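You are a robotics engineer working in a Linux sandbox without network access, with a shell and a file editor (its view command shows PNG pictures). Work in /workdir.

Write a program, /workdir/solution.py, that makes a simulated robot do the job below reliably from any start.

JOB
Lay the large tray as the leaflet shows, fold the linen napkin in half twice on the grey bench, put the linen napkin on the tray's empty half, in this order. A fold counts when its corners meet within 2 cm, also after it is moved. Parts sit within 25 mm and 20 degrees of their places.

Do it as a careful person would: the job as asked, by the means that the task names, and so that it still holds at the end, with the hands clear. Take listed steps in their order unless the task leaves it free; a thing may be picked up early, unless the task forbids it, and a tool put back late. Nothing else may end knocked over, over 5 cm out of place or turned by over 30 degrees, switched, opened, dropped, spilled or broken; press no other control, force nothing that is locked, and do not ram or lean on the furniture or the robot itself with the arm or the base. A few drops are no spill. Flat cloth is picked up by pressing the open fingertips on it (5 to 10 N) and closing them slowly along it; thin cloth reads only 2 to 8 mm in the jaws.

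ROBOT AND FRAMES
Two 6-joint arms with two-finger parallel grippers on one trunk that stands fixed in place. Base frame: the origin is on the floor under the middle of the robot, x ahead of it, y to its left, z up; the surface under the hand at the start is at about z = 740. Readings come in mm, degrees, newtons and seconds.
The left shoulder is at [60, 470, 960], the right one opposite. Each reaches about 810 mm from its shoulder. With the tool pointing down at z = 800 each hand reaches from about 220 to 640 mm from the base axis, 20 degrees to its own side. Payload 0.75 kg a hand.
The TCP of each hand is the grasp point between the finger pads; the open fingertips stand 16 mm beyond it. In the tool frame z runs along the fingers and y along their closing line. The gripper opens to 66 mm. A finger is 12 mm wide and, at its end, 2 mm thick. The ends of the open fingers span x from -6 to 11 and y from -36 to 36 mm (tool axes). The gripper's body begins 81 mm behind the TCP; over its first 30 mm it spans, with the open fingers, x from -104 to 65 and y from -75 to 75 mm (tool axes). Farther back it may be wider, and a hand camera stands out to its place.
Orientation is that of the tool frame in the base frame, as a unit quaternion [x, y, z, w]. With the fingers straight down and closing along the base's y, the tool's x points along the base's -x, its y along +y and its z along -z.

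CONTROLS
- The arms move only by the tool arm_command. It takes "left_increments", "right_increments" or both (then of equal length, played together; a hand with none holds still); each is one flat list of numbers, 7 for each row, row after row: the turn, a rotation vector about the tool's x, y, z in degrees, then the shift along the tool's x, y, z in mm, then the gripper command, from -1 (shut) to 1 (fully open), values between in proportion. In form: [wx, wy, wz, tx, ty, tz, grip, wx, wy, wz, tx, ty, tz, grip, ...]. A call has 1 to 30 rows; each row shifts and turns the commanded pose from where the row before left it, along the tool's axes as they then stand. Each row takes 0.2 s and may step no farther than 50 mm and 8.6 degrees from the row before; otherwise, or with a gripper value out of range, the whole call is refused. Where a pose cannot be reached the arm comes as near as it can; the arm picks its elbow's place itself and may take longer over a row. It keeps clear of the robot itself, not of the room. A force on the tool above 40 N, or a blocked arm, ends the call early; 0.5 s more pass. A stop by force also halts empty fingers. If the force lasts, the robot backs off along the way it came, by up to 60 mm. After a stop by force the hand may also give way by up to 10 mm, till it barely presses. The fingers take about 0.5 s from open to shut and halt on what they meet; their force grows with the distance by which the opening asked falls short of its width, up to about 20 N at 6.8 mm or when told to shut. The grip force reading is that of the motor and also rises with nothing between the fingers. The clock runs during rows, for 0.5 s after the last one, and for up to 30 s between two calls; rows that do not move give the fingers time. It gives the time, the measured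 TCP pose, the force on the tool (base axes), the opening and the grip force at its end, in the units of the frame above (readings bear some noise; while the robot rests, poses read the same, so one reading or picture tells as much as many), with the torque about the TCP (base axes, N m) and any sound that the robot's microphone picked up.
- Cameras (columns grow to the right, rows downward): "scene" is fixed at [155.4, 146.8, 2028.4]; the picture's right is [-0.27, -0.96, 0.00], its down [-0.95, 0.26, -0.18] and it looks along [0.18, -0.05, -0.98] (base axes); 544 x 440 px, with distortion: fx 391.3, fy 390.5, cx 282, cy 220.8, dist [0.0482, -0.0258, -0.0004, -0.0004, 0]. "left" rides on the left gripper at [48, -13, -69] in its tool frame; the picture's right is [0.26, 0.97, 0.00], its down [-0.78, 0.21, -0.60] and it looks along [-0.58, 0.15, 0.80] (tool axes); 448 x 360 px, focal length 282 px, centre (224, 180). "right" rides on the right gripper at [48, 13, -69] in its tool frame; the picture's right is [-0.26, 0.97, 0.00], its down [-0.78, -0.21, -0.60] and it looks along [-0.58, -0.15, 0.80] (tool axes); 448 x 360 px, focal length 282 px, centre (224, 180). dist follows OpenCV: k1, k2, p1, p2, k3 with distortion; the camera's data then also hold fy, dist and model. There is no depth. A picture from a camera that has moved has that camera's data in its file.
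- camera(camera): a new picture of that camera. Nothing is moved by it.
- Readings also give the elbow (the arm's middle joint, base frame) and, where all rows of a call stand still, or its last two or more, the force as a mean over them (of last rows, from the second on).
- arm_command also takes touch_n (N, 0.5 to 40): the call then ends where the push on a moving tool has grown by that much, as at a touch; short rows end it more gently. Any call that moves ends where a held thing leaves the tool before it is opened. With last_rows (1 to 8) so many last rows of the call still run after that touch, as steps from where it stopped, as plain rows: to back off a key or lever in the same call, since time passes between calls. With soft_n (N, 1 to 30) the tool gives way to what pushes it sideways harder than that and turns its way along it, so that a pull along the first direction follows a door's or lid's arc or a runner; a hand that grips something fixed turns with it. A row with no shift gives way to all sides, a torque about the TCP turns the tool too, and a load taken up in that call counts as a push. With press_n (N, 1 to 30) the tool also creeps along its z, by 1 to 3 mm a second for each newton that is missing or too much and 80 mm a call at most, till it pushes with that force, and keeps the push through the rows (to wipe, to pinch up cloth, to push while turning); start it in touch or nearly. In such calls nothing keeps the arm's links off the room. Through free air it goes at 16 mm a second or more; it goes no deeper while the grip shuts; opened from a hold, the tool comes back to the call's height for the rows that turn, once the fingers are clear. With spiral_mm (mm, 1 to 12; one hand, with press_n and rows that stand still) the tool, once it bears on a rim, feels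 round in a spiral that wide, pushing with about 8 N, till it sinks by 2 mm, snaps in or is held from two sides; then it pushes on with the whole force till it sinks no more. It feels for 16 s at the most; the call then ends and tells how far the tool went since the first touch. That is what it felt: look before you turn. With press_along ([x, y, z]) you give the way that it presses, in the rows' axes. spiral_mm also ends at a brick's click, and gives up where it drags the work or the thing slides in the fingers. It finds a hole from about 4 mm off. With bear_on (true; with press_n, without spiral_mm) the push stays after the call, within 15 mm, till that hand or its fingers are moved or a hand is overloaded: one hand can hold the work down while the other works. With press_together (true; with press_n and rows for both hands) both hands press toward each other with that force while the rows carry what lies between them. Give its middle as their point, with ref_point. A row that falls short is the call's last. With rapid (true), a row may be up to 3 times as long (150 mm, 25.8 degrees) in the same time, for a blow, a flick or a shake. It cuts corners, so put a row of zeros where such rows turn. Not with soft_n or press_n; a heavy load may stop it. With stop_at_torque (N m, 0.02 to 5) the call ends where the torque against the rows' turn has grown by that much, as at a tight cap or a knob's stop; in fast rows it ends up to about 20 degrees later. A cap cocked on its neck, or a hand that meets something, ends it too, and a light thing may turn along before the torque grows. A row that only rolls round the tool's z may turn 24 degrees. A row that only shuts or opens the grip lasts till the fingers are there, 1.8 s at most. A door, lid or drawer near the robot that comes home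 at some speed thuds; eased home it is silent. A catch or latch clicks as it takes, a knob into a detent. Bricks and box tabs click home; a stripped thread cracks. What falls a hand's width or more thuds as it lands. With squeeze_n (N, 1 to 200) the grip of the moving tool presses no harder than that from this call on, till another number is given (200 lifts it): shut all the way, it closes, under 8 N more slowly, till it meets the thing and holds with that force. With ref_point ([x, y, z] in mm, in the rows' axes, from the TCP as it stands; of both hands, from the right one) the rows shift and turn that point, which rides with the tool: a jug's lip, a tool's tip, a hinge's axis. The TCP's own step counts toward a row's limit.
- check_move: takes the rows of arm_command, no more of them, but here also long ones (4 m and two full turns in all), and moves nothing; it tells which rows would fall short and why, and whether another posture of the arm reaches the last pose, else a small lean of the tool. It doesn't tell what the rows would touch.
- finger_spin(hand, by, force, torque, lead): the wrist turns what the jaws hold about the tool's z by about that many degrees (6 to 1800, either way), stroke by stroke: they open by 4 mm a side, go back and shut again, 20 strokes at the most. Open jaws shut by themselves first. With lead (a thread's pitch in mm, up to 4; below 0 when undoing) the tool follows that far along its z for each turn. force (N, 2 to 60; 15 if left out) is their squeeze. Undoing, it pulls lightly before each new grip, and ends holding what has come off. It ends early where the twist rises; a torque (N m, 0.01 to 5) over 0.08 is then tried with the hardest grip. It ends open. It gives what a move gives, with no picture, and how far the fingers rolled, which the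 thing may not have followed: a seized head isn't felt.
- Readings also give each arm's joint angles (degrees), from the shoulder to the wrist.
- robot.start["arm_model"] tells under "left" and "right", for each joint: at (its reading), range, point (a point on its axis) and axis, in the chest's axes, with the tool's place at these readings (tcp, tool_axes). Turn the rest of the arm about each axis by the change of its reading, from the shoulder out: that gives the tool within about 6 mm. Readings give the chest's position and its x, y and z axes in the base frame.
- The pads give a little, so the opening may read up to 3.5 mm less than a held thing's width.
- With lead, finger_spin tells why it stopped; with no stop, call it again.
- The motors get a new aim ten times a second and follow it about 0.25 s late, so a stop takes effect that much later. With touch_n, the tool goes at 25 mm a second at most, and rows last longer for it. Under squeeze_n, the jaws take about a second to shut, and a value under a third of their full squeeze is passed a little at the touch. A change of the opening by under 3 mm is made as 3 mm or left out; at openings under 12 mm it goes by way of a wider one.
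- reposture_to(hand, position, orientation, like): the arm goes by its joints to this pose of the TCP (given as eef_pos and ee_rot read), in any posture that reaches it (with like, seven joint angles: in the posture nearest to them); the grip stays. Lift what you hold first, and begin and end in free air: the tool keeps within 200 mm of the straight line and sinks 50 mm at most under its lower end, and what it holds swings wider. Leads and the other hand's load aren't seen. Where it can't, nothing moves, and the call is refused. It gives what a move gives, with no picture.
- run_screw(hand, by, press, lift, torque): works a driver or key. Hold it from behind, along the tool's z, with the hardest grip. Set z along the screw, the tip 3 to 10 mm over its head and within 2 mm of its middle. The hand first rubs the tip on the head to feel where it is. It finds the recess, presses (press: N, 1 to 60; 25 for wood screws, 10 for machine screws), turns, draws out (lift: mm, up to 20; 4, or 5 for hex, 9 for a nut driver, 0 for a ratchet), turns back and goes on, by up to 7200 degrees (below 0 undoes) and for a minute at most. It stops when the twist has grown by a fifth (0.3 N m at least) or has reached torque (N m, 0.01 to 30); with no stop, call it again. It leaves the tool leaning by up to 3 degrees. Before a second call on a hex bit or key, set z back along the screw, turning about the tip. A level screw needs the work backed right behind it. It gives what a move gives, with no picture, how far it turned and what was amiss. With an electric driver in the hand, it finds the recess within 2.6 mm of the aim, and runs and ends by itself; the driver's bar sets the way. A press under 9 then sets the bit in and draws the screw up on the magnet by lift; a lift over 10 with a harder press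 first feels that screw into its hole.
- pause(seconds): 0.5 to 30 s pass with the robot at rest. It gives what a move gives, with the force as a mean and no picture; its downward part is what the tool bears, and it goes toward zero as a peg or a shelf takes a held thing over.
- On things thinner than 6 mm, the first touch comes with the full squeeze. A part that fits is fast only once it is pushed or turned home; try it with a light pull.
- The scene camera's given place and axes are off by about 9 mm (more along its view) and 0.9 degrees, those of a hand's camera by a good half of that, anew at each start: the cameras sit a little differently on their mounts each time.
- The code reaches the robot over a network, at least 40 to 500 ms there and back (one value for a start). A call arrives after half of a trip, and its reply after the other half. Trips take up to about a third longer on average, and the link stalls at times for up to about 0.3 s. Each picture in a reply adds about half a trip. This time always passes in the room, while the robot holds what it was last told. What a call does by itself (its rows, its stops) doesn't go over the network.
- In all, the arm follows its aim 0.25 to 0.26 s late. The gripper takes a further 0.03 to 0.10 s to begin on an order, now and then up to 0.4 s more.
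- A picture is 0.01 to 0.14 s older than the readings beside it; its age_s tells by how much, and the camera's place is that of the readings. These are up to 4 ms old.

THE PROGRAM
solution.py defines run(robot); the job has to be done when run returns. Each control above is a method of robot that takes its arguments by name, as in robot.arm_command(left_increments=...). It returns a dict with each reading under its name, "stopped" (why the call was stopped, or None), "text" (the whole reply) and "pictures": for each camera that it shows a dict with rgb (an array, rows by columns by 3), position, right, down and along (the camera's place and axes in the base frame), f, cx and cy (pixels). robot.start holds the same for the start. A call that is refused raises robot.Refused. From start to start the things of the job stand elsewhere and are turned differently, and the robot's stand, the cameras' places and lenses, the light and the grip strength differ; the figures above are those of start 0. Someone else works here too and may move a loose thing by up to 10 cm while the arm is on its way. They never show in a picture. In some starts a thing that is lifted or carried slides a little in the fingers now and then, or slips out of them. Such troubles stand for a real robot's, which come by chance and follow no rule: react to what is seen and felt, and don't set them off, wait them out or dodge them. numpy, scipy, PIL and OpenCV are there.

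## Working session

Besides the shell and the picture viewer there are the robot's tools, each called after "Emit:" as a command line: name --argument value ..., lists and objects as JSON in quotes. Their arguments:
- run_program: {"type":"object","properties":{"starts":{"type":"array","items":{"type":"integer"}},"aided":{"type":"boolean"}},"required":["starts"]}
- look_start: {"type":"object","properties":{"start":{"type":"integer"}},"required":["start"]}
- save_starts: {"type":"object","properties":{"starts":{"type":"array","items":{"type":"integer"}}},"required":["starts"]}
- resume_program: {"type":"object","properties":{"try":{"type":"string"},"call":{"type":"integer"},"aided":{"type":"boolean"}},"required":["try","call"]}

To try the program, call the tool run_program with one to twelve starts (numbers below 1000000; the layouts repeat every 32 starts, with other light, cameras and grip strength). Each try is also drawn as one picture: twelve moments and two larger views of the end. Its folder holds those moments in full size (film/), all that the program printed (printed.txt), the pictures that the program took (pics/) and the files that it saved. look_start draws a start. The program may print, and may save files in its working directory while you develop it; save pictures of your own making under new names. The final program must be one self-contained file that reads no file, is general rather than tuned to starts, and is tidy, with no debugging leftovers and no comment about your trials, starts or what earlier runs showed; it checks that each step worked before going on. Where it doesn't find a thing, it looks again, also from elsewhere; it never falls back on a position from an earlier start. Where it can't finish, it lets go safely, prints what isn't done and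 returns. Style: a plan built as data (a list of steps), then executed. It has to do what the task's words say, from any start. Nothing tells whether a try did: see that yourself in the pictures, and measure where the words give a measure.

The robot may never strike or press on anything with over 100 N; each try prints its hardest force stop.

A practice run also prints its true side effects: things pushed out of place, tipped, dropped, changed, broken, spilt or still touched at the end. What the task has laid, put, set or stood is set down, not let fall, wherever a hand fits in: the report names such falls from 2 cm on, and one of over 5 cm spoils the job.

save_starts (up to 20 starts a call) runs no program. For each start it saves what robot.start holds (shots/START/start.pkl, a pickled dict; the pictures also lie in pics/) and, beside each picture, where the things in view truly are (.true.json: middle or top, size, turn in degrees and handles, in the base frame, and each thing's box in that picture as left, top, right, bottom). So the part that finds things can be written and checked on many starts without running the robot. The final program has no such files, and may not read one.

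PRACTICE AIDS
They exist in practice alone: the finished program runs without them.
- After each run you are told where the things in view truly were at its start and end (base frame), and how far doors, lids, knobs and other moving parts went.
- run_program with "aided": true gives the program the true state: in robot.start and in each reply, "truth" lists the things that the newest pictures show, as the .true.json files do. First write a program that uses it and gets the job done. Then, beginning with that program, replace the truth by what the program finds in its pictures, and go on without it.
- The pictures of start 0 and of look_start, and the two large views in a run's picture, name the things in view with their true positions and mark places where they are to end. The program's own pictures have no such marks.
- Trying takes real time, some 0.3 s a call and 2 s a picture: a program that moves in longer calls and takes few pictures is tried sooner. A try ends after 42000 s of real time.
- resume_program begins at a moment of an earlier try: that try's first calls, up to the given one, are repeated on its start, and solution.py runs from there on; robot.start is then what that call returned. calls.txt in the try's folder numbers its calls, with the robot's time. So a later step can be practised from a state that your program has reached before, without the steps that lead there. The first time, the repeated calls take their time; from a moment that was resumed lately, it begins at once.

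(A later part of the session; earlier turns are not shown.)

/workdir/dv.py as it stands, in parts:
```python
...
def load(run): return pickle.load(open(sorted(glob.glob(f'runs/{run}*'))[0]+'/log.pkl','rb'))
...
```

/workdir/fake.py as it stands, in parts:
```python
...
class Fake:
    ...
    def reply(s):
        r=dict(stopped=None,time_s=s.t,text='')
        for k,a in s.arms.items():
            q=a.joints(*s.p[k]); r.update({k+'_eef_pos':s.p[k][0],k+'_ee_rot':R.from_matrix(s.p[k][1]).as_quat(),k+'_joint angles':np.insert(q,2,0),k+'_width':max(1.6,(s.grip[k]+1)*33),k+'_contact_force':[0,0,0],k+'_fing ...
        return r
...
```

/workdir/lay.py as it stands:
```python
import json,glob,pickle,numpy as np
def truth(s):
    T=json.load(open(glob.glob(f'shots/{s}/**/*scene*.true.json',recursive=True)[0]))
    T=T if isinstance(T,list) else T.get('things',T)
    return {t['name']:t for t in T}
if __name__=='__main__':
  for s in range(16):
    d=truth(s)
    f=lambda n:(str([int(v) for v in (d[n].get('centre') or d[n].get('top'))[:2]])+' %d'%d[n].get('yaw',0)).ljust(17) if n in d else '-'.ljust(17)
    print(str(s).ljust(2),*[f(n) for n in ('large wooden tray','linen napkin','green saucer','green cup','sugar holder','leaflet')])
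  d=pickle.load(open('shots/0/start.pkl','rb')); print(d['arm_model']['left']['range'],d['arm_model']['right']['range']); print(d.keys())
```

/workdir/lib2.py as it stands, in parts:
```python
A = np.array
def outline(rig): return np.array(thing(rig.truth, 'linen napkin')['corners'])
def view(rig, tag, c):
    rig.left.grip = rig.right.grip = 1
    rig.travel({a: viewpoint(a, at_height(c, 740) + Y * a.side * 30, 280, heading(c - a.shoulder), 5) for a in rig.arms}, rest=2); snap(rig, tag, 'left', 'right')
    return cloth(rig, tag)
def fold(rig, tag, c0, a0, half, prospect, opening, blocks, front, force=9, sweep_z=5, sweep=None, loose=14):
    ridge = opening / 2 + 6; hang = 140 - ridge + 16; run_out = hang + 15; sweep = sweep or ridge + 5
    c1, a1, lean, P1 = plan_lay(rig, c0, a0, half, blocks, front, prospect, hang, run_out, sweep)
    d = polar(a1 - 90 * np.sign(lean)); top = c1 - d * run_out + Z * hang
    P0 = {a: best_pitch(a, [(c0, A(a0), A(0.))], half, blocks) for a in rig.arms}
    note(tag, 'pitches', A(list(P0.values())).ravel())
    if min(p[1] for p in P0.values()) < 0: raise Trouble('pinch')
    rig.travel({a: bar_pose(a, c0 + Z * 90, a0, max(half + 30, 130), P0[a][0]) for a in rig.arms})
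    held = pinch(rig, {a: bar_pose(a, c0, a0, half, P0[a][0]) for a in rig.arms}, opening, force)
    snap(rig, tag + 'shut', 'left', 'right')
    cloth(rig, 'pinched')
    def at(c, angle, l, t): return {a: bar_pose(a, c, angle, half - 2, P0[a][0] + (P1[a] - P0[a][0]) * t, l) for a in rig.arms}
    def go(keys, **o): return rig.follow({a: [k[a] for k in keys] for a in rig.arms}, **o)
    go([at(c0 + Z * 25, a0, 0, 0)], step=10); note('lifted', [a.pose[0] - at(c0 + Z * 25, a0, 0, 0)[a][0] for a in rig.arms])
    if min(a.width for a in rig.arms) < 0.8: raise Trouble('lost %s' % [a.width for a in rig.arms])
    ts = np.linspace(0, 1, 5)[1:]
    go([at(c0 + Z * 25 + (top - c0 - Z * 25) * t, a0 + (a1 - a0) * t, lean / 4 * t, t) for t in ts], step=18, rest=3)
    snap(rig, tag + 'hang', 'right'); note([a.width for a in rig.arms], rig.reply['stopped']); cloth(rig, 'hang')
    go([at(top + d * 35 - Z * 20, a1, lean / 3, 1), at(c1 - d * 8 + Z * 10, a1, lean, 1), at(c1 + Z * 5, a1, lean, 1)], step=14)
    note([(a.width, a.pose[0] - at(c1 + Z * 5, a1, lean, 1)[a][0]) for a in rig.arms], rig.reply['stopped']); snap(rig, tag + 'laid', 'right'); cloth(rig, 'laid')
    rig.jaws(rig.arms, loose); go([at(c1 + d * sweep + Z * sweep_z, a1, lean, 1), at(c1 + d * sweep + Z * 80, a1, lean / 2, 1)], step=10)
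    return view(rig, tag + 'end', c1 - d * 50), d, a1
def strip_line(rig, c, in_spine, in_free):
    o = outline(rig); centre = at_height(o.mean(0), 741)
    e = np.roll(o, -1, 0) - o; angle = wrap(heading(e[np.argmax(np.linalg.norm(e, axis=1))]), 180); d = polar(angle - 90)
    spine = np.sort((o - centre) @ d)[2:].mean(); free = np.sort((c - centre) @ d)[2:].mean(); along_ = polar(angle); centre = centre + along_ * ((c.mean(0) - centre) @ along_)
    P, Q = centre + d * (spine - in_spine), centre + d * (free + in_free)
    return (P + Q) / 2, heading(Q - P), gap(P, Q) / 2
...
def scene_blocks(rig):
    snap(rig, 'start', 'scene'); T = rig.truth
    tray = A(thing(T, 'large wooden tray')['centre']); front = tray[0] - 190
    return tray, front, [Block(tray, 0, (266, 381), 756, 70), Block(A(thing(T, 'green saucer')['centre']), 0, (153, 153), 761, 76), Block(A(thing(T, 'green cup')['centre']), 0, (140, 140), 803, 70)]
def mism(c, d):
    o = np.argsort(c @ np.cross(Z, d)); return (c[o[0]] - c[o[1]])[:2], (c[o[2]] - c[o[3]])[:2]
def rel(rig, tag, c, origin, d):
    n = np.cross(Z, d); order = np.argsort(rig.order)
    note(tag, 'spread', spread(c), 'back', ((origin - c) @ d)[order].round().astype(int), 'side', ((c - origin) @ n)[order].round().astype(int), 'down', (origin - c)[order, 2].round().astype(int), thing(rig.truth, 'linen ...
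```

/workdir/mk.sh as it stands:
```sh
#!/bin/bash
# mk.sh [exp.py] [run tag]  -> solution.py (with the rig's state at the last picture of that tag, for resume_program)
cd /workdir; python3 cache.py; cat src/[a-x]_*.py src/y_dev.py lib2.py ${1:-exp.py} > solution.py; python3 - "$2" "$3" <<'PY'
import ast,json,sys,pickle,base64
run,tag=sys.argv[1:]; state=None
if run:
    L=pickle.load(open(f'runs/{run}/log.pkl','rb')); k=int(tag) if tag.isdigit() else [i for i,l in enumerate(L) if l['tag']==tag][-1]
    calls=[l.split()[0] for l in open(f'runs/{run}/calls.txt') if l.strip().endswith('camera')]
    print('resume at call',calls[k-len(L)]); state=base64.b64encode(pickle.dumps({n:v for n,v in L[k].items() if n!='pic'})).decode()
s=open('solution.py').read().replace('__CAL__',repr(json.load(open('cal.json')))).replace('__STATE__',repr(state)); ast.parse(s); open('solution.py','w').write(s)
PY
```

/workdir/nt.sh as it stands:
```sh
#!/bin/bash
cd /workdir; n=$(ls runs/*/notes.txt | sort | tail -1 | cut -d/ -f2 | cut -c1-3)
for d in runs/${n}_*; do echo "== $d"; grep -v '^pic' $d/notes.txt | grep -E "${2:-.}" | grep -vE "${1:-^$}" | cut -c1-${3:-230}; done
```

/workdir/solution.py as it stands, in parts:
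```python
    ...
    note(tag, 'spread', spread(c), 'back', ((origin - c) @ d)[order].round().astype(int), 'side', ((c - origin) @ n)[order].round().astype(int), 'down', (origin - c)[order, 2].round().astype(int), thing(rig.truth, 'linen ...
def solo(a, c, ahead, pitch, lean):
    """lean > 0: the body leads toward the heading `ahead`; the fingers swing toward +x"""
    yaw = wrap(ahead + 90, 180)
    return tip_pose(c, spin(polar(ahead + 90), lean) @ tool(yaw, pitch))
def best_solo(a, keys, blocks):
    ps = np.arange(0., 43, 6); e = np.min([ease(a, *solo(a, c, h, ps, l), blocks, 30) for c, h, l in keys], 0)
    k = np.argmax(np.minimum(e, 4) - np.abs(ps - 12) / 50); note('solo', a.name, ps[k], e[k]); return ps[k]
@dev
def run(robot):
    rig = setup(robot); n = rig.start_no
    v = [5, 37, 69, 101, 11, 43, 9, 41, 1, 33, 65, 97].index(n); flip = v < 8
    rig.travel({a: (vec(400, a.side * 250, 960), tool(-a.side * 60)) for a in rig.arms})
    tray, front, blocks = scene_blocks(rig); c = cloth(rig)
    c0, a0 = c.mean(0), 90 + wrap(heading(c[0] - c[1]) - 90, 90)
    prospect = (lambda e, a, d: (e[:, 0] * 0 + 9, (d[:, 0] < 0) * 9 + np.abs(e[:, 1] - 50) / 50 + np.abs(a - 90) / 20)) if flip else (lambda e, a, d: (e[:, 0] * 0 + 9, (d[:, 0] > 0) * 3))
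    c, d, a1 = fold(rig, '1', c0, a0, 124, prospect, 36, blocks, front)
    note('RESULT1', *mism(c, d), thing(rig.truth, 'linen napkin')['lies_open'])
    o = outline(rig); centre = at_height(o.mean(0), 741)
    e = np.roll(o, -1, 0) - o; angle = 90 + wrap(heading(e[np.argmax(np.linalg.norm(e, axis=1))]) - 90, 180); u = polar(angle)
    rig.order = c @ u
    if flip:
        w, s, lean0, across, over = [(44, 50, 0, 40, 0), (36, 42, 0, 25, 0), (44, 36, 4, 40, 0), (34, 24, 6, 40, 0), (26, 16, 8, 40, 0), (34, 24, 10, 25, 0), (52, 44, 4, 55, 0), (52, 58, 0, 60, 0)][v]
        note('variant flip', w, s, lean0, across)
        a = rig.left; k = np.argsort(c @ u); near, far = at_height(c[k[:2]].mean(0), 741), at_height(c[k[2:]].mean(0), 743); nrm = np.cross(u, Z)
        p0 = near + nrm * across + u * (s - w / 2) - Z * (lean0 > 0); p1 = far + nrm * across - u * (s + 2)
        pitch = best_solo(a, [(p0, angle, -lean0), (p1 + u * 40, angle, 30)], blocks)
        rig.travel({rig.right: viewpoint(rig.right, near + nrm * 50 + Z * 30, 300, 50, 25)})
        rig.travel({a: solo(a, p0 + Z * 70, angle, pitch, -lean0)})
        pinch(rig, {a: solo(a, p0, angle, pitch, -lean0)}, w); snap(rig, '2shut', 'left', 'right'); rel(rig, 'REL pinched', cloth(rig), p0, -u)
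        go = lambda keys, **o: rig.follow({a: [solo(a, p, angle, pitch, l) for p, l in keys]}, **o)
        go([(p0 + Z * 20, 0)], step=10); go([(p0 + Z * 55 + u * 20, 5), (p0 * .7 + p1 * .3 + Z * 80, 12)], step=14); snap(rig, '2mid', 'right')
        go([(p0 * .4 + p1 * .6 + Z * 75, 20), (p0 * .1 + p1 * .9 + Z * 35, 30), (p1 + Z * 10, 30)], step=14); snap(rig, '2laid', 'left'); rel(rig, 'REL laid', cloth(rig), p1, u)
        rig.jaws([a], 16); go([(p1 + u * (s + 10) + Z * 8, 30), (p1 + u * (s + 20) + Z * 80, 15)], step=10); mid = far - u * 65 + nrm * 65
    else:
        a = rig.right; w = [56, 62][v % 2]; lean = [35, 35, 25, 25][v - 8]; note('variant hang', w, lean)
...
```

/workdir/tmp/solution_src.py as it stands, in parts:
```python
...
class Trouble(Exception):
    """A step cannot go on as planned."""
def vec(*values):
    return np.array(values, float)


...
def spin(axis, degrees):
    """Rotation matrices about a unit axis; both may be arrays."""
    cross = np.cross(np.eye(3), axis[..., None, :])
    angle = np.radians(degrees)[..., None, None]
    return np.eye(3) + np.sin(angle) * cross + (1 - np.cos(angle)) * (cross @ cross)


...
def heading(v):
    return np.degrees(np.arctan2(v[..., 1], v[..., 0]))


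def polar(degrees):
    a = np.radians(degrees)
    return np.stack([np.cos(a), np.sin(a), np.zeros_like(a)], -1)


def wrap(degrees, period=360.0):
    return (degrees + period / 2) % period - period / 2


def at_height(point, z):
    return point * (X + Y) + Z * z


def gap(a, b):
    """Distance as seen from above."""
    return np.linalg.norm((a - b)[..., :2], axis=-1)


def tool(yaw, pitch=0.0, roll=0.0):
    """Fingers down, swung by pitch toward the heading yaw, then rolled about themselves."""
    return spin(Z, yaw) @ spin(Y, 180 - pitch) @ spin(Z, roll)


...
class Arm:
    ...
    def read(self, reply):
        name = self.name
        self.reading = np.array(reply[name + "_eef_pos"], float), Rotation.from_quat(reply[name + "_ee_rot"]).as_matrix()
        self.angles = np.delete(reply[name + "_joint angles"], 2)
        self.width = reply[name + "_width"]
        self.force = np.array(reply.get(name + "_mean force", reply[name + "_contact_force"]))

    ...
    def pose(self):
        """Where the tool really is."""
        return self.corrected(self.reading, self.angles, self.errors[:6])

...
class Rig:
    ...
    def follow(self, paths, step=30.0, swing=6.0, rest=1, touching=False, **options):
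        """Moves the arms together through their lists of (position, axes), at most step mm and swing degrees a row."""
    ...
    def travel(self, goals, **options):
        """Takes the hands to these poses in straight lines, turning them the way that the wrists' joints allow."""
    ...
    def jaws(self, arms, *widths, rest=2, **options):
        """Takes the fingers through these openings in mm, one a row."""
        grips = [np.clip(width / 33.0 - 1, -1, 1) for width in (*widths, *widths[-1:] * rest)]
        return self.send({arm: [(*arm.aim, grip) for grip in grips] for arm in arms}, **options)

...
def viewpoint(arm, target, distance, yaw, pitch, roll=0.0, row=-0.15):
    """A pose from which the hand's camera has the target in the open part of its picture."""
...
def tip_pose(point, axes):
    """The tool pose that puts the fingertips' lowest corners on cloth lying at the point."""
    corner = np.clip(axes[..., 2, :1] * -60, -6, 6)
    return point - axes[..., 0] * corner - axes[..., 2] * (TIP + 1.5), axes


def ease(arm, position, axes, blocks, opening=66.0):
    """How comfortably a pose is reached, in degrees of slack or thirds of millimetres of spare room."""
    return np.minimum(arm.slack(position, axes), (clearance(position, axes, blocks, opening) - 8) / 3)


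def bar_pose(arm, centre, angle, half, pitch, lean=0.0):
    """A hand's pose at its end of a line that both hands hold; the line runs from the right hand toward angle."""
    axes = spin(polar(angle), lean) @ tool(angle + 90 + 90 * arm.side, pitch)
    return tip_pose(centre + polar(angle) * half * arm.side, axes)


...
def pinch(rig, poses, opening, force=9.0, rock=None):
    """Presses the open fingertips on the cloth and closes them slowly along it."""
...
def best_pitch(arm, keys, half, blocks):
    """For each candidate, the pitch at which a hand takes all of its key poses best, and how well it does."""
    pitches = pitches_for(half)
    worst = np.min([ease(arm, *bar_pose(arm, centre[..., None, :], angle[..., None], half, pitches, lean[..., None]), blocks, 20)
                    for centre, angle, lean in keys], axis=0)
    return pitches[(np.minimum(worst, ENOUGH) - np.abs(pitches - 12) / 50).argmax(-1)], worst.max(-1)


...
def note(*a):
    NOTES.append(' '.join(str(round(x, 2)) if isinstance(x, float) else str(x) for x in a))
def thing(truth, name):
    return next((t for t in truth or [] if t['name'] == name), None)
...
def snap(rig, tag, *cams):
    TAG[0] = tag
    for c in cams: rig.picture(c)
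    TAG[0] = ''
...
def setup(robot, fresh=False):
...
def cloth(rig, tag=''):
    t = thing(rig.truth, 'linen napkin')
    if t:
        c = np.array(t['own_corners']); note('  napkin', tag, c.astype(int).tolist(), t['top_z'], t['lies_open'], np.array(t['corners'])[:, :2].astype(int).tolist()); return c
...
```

View /workdir/tmp/a.png

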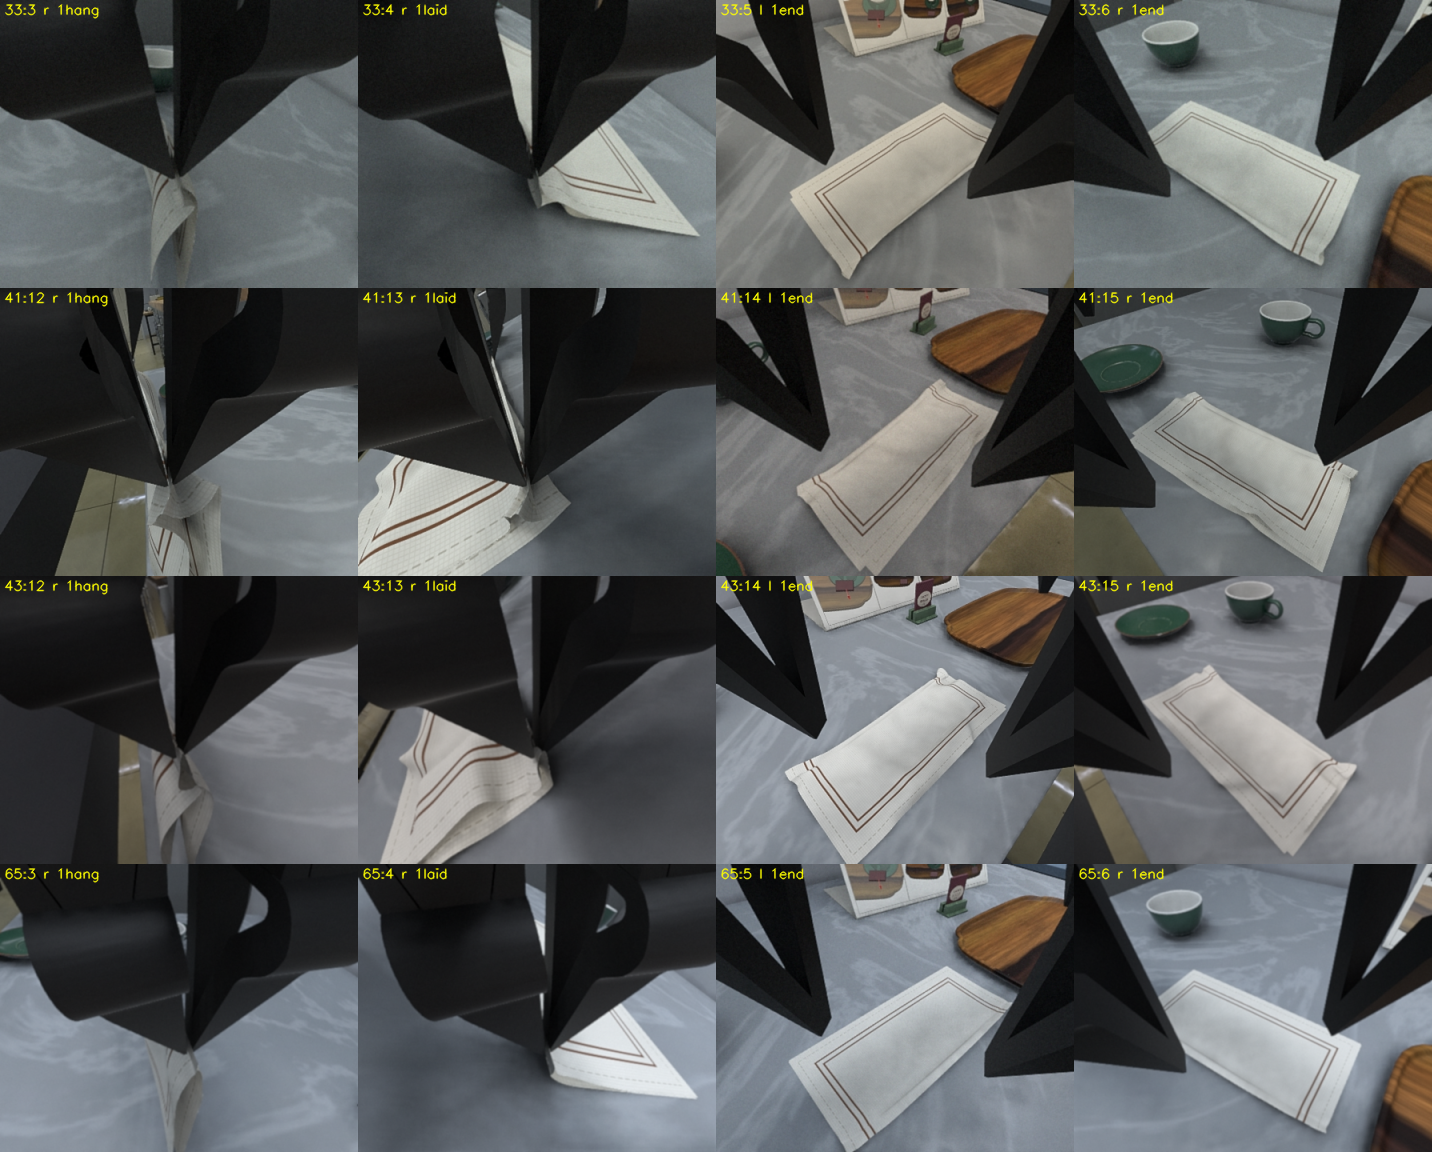

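```bash
cd /workdir; python3 -c "
import json; c=json.load(open('cal.json')); print(sorted(v['start'] for v in c.values() if 'x' in v)); print(sorted(v['start'] for v in c.values() if 'x' not in v))"; python3 lay.py 2>/dev/null | head -20; cat cache.py; grep -h '' runs/021_start65/calls.txt | head -60 | cut -c1-100
```

```text
[0, 1, 3, 32, 33, 64, 65, 96, 97, 128, 129, 161, 193]
[2, 4, 5, 6, 7, 8, 9, 10, 11, 12, 13, 14, 15, 34, 35, 36, 37, 38, 39, 40, 41, 42, 43, 44, 45, 46, 47, 66, 69, 73, 75, 98, 101, 160, 225]
0  [390, -415] -90   [400, -50] 0      [326, 265] -85    [639, 252] 117    [566, -303] -78   [737, -483] -98  
1  [440, -415] -90   [450, -50] 0      [337, 254] -117   [594, 213] 32     [635, -357] -95   [806, -377] -96  
2  -                 [450, 50] 0       [366, 304] -102   [646, 289] 149    -                 -                
3  [390, -165] -90   [343, 234] 0      [417, 437] 99     [656, 191] 133    [572, -59] -113   [756, -176] -99  
4  [440, -465] -90   [481, -106] 0     [359, 208] -117   [550, 223] -72    -                 -                
5  [390, -365] -90   [400, 0] 0        [366, 334] 16     [634, 200] 46     [581, -113] -66   -                
6  [440, -465] -90   [450, -100] 0     [328, 146] 71     [638, 180] -68    [625, -276] -76   -                
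7  [440, -515] -90   [450, -150] 0     [338, 184] -86    [524, 92] -37     [629, -354] -80   -                
8  [440, -415] -90   [450, -50] 0      [335, 175] 176    [521, 274] 164    [624, -261] -106  [813, -317] -84  
9  -                 [442, 42] 0       [356, 323] -86    [665, 180] -74    -                 -                
10 [390, -415] -90   [381, -53] 0      [368, 233] -86    [552, 271] 130    [582, -230] -88   [732, -438] -92  
11 [390, -365] -90   [386, 16] 0       [400, 396] -84    [582, 274] -81    [566, -218] -94   [733, -239] -95  
12 [440, -465] -90   [489, -82] 0      [342, 178] -6     [560, 204] -85    [632, -337] -81   [818, -313] -98  
13 [440, -465] -90   [466, -80] 0      [348, 207] -160   [559, 192] -155   [652, -294] -103  [811, -412] -85  
14 [390, -415] -90   [375, -53] 0      [417, 218] -5     [601, 197] 30     [579, -360] -71   -                
15 -                 [450, 50] 0       [418, 281] 174    [701, 187] 86     -                 -                
[[-175.0, 175.0], [-104.0, 70.0], [0.0, 0.0], [2.0, 178.0], [-175.0, 175.0], [-105.0, 126.0], [-175.0, 175.0]] [[-175.0, 175.0], [-104.0, 70.0], [0.0, 0.0], [2.0, 178.0], [-175.0, 175.0], [-105.0, 126.0], [-175.0, 175.0]]
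dict_keys(['stopped', 'text', 'time_s', 'left_eef_pos', 'left_ee_rot', 'left_contact_force', 'left_torque', 'left_width', 'left_finger_force', 'left_joint angles', 'left_elbow', 'right_eef_pos', 'right_ee_rot', 'right_contact_force', 'right_torque', 'right_width', 'right_finger_force', 'right_joint angles', 'right_elbow', 'chest position', 'chest axes', 'pictures', 'arm_model'])
import glob,json,re,os
C=json.load(open('cal.json')) if os.path.exists('cal.json') else {}
for f in sorted(glob.glob('runs/*/notes.txt')):
    for l in open(f):
        m=re.match(r'CAL (\[.*?\]) (\[.*\])',l)
        if m and json.loads(m[2])[6]: C[m[1]]=dict(x=json.loads(m[2]),start=int(f.split('start')[1].split('/')[0].split('_')[0]))
json.dump(C,open('cal.json','w'))

import pickle,numpy as np
S={}
for f in glob.glob('shots/*/start.pkl'):
    S[str(np.round(pickle.load(open(f,'rb'))['pictures']['scene']['position'][:2]).astype(int).tolist())]=int(f.split('/')[1])
for k,v in S.items(): C.setdefault(k,dict(start=v))
json.dump(C,open('cal.json','w'))
1 2.4 s arm_command
2 2.5 s camera
3 6.1 s arm_command
4 7.6 s arm_command
5 9.0 s arm_command
6 10.2 s arm_command
7 11.4 s arm_command
8 15.4 s arm_command
9 15.5 s camera
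10 15.6 s camera
11 17.0 s arm_command
12 20.0 s arm_command
13 20.1 s camera
14 24.1 s arm_command
15 24.2 s camera
16 25.6 s arm_command
17 28.8 s arm_command
18 31.4 s arm_command
19 31.4 s camera
20 31.6 s camera
21 34.0 s arm_command
22 36.4 s arm_command
23 37.5 s arm_command
24 39.1 s arm_command
25 40.3 s arm_command
26 41.5 s arm_command
27 46.5 s arm_command
28 46.5 s camera
29 47.9 s arm_command
30 51.7 s arm_command
31 51.8 s camera
32 56.4 s arm_command
33 56.5 s camera
34 57.9 s arm_command
35 61.1 s arm_command
36 63.7 s arm_command
37 63.8 s camera
38 63.9 s camera
39 66.3 s arm_command
40 68.7 s arm_command
41 69.9 s arm_command
42 71.2 s arm_command
43 72.4 s arm_command
44 73.6 s arm_command
45 77.8 s arm_command
46 77.8 s camera
47 79.0 s arm_command
48 81.4 s arm_command
49 81.5 s camera
50 84.9 s arm_command
51 86.3 s arm_command
52 89.3 s arm_command
53 91.8 s arm_command
54 91.9 s camera
```

```bash
cd /workdir; python3 - <<'E'
s=open('lib2.py').read()
a=s.index('def fold(rig'); b=s.index('def strip_line')
s=s[:a]+'''def solo(a, c, ahead, pitch, lean):
    """lean > 0: the body leads toward the heading `ahead`; the fingers swing toward +x"""
    yaw = wrap(ahead + 90, 180)
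    return tip_pose(c, spin(polar(ahead + 90), lean) @ tool(yaw, pitch))
def best_solo(a, keys, blocks):
    ps = np.arange(0., 43, 6); e = np.min([ease(a, *solo(a, c, h, ps, l), blocks, 30) for c, h, l in keys], 0)
    k = np.argmax(np.minimum(e, 4) - np.abs(ps - 12) / 50); note('solo', a.name, ps[k], e[k]); return ps[k]
def fold(rig, tag, c0, a0, half, opening, blocks, c1, taut=1, dp=0, lean=-30, force=9, loose=14):
    ridge = opening / 2 + 6; hang = 140 - ridge + 16; run_out = hang + 15; sweep = ridge + 5; a1 = 90.
    d = polar(a1 - 90 * np.sign(lean)); top = c1 - d * run_out + Z * hang
    keys = [(c0, A(a0), A(0.)), (top, A(a1), A(lean / 4)), (c1 + d * sweep, A(a1), A(1. * lean))]
    P = {a: best_pitch(a, keys, half, blocks) for a in rig.arms}
    note(tag, 'pitches', A(list(P.values())).ravel())
    if min(p[1] for p in P.values()) < 0: raise Trouble('pinch')
    rig.travel({a: bar_pose(a, c0 + Z * 90, a0, max(half + 30, 130), P[a][0]) for a in rig.arms})
    held = pinch(rig, {a: bar_pose(a, c0, a0, half, P[a][0]) for a in rig.arms}, opening, force)
    snap(rig, tag + 'shut', 'left', 'right'); cloth(rig, 'pinched')
    if len(held) < 2:
        rig.jaws(rig.arms, *np.arange(14, opening + 6, 4)); rig.follow({a: [bar_pose(a, c0 + Z * 40, a0, half, P[a][0])] for a in rig.arms}, step=10)
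        snap(rig, tag + 'undone', 'left', 'right'); c = cloth(rig, 'undone'); note('REL undone', np.linalg.norm(c - np.roll(c, 1, 0), axis=1))
        c0 = at_height(c.mean(0), 740); held = pinch(rig, {a: bar_pose(a, c0, a0, half, P[a][0]) for a in rig.arms}, opening + 8, force); snap(rig, tag + 'reshut', 'left', 'right')
        if len(held) < 2: raise Trouble('missed twice')
    def at(c, angle, l, t): return {a: bar_pose(a, c, angle, half + taut, P[a][0] + dp * t, l) for a in rig.arms}
    def go(keys, **o): return rig.follow({a: [k[a] for k in keys] for a in rig.arms}, **o)
    go([at(c0 + Z * 25, a0, 0, 0)], step=10)
    if min(a.width for a in rig.arms) < 0.8: raise Trouble('lost %s' % [a.width for a in rig.arms])
    ts = np.linspace(0, 1, 5)[1:]
    go([at(c0 + Z * 25 + (top - c0 - Z * 25) * t, a0 + (a1 - a0) * t, lean / 4 * t, t) for t in ts], step=18, rest=3)
    snap(rig, tag + 'hang', 'right'); note('span', gap(*[a.pose[0] + a.pose[1][:, 2] * 16 for a in rig.arms]), [a.width for a in rig.arms], rig.reply['stopped']); cloth(rig, 'hang')
    go([at(top + d * 35 - Z * 20, a1, lean / 3, 1), at(c1 - d * 8 + Z * 10, a1, lean, 1), at(c1 + Z * 5, a1, lean, 1)], step=14)
    snap(rig, tag + 'laid', 'right'); cloth(rig, 'laid')
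    rig.jaws(rig.arms, loose); go([at(c1 + d * sweep + Z * 5, a1, lean, 1), at(c1 + d * sweep + Z * 80, a1, lean / 2, 1)], step=10)
    return view(rig, tag + 'end', c1 - d * 50), d, a1
'''+s[b:]
open('lib2.py','w').write(s)
E
cat > exp.py <<'E'
@dev
def run(robot):
    rig = setup(robot); n = rig.start_no
    v = [0, 1, 5, 32, 33, 37, 64, 65, 43, 96, 97, 101].index(n)
    rig.travel({a: (vec(400, a.side * 250, 960), tool(-a.side * 60)) for a in rig.arms})
    tray, front, blocks = scene_blocks(rig); c = cloth(rig)
    c0, a0 = c.mean(0), 90 + wrap(heading(c[0] - c[1]) - 90, 90)
    w1, taut, dp = [30, 36, 42][(v + v // 3) % 3], [1, 4][(v // 3) % 2], [0, -6][v // 6]
    across, lean, w = [42, 62, 82][(v // 2) % 3], [25, 15][v % 2], 60
    note('variant', w1, taut, dp, '|', across, lean)
    c, d, a1 = fold(rig, '1', c0, a0, 124, w1, blocks, vec(385, max(-50, c0[1] - 10), 740), taut, dp)
    note('RESULT1', *mism(c, d), thing(rig.truth, 'linen napkin')['lies_open'])
    o = outline(rig); e = np.roll(o, -1, 0) - o; angle = 90 + wrap(heading(e[np.argmax(np.linalg.norm(e, axis=1))]) - 90, 180); u = polar(angle)
    rig.order = c @ u; a = rig.right
    p0 = at_height(c.mean(0), 741) + polar(angle + 90) * across + u; start = vec(410, tray[1] + 190 + 265, 740); H = 140 - w / 2 + 6
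    pitch = best_solo(a, [(p0, angle - 180, 0), (start + Z * H, -90, lean)], blocks)
    rig.travel({rig.left: viewpoint(rig.left, vec(410, -20, 790), 300, -50, 25)})
    rig.travel({a: solo(a, p0 + Z * 70, angle - 180, pitch, 0)})
    pinch(rig, {a: solo(a, p0, angle - 180, pitch, 0)}, w); snap(rig, '2shut', 'left'); rel(rig, 'REL pinched', cloth(rig), p0, -u)
    go = lambda keys, **o: rig.follow({a: [solo(a, p, -90, pitch, l) for p, l in keys]}, **o)
    go([(p0 + Z * 25, 0)], step=10); go([(p0 + Z * (H + 10), 10), (start + Z * (H + 2), lean)], step=18, rest=3); snap(rig, '2mid', 'left'); rel(rig, 'REL hang', cloth(rig), start + Z * (H + 2), -Y)
    go([(start - Y * f + Z * z, lean) for f, z in ((75, H - 18), (125, H - 45), (190, 12), (200, 6))], step=14); p1 = start - Y * 200
    snap(rig, '2laid', 'left')
    rig.jaws([a], 16); go([(p1 - Y * 38 + Z * 7, lean), (p1 - Y * 38 + Z * 80, lean / 2)], step=10); mid = p1 + Y * 40
    c = view(rig, '2end', mid); rel(rig, 'REL end', c, p1, -Y)
E
./mk.sh; cat > res.sh <<'E'
#!/bin/bash
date; ./nt.sh '^$' "${1:-variant|carry|^pinch|RESULT|^<run|Error|Refused|REL|span}" 170 | sed -E 's/pinch (l|r)[a-z]* level/\1/; s/ None//; s/REL //; s/slide \[[^]]*\]//; s/ \[6[56]\.[0-9], [0-9.]*\]//' | tr -s ' ' | awk '/^==/{printf "\n%s:", $2; next} /^(pinched|hang|laid|end|final)/{printf "\n  %s", $0; next} {printf " %s;", $0}'; echo
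E
chmod +x res.sh
```

```text
(no output)
```

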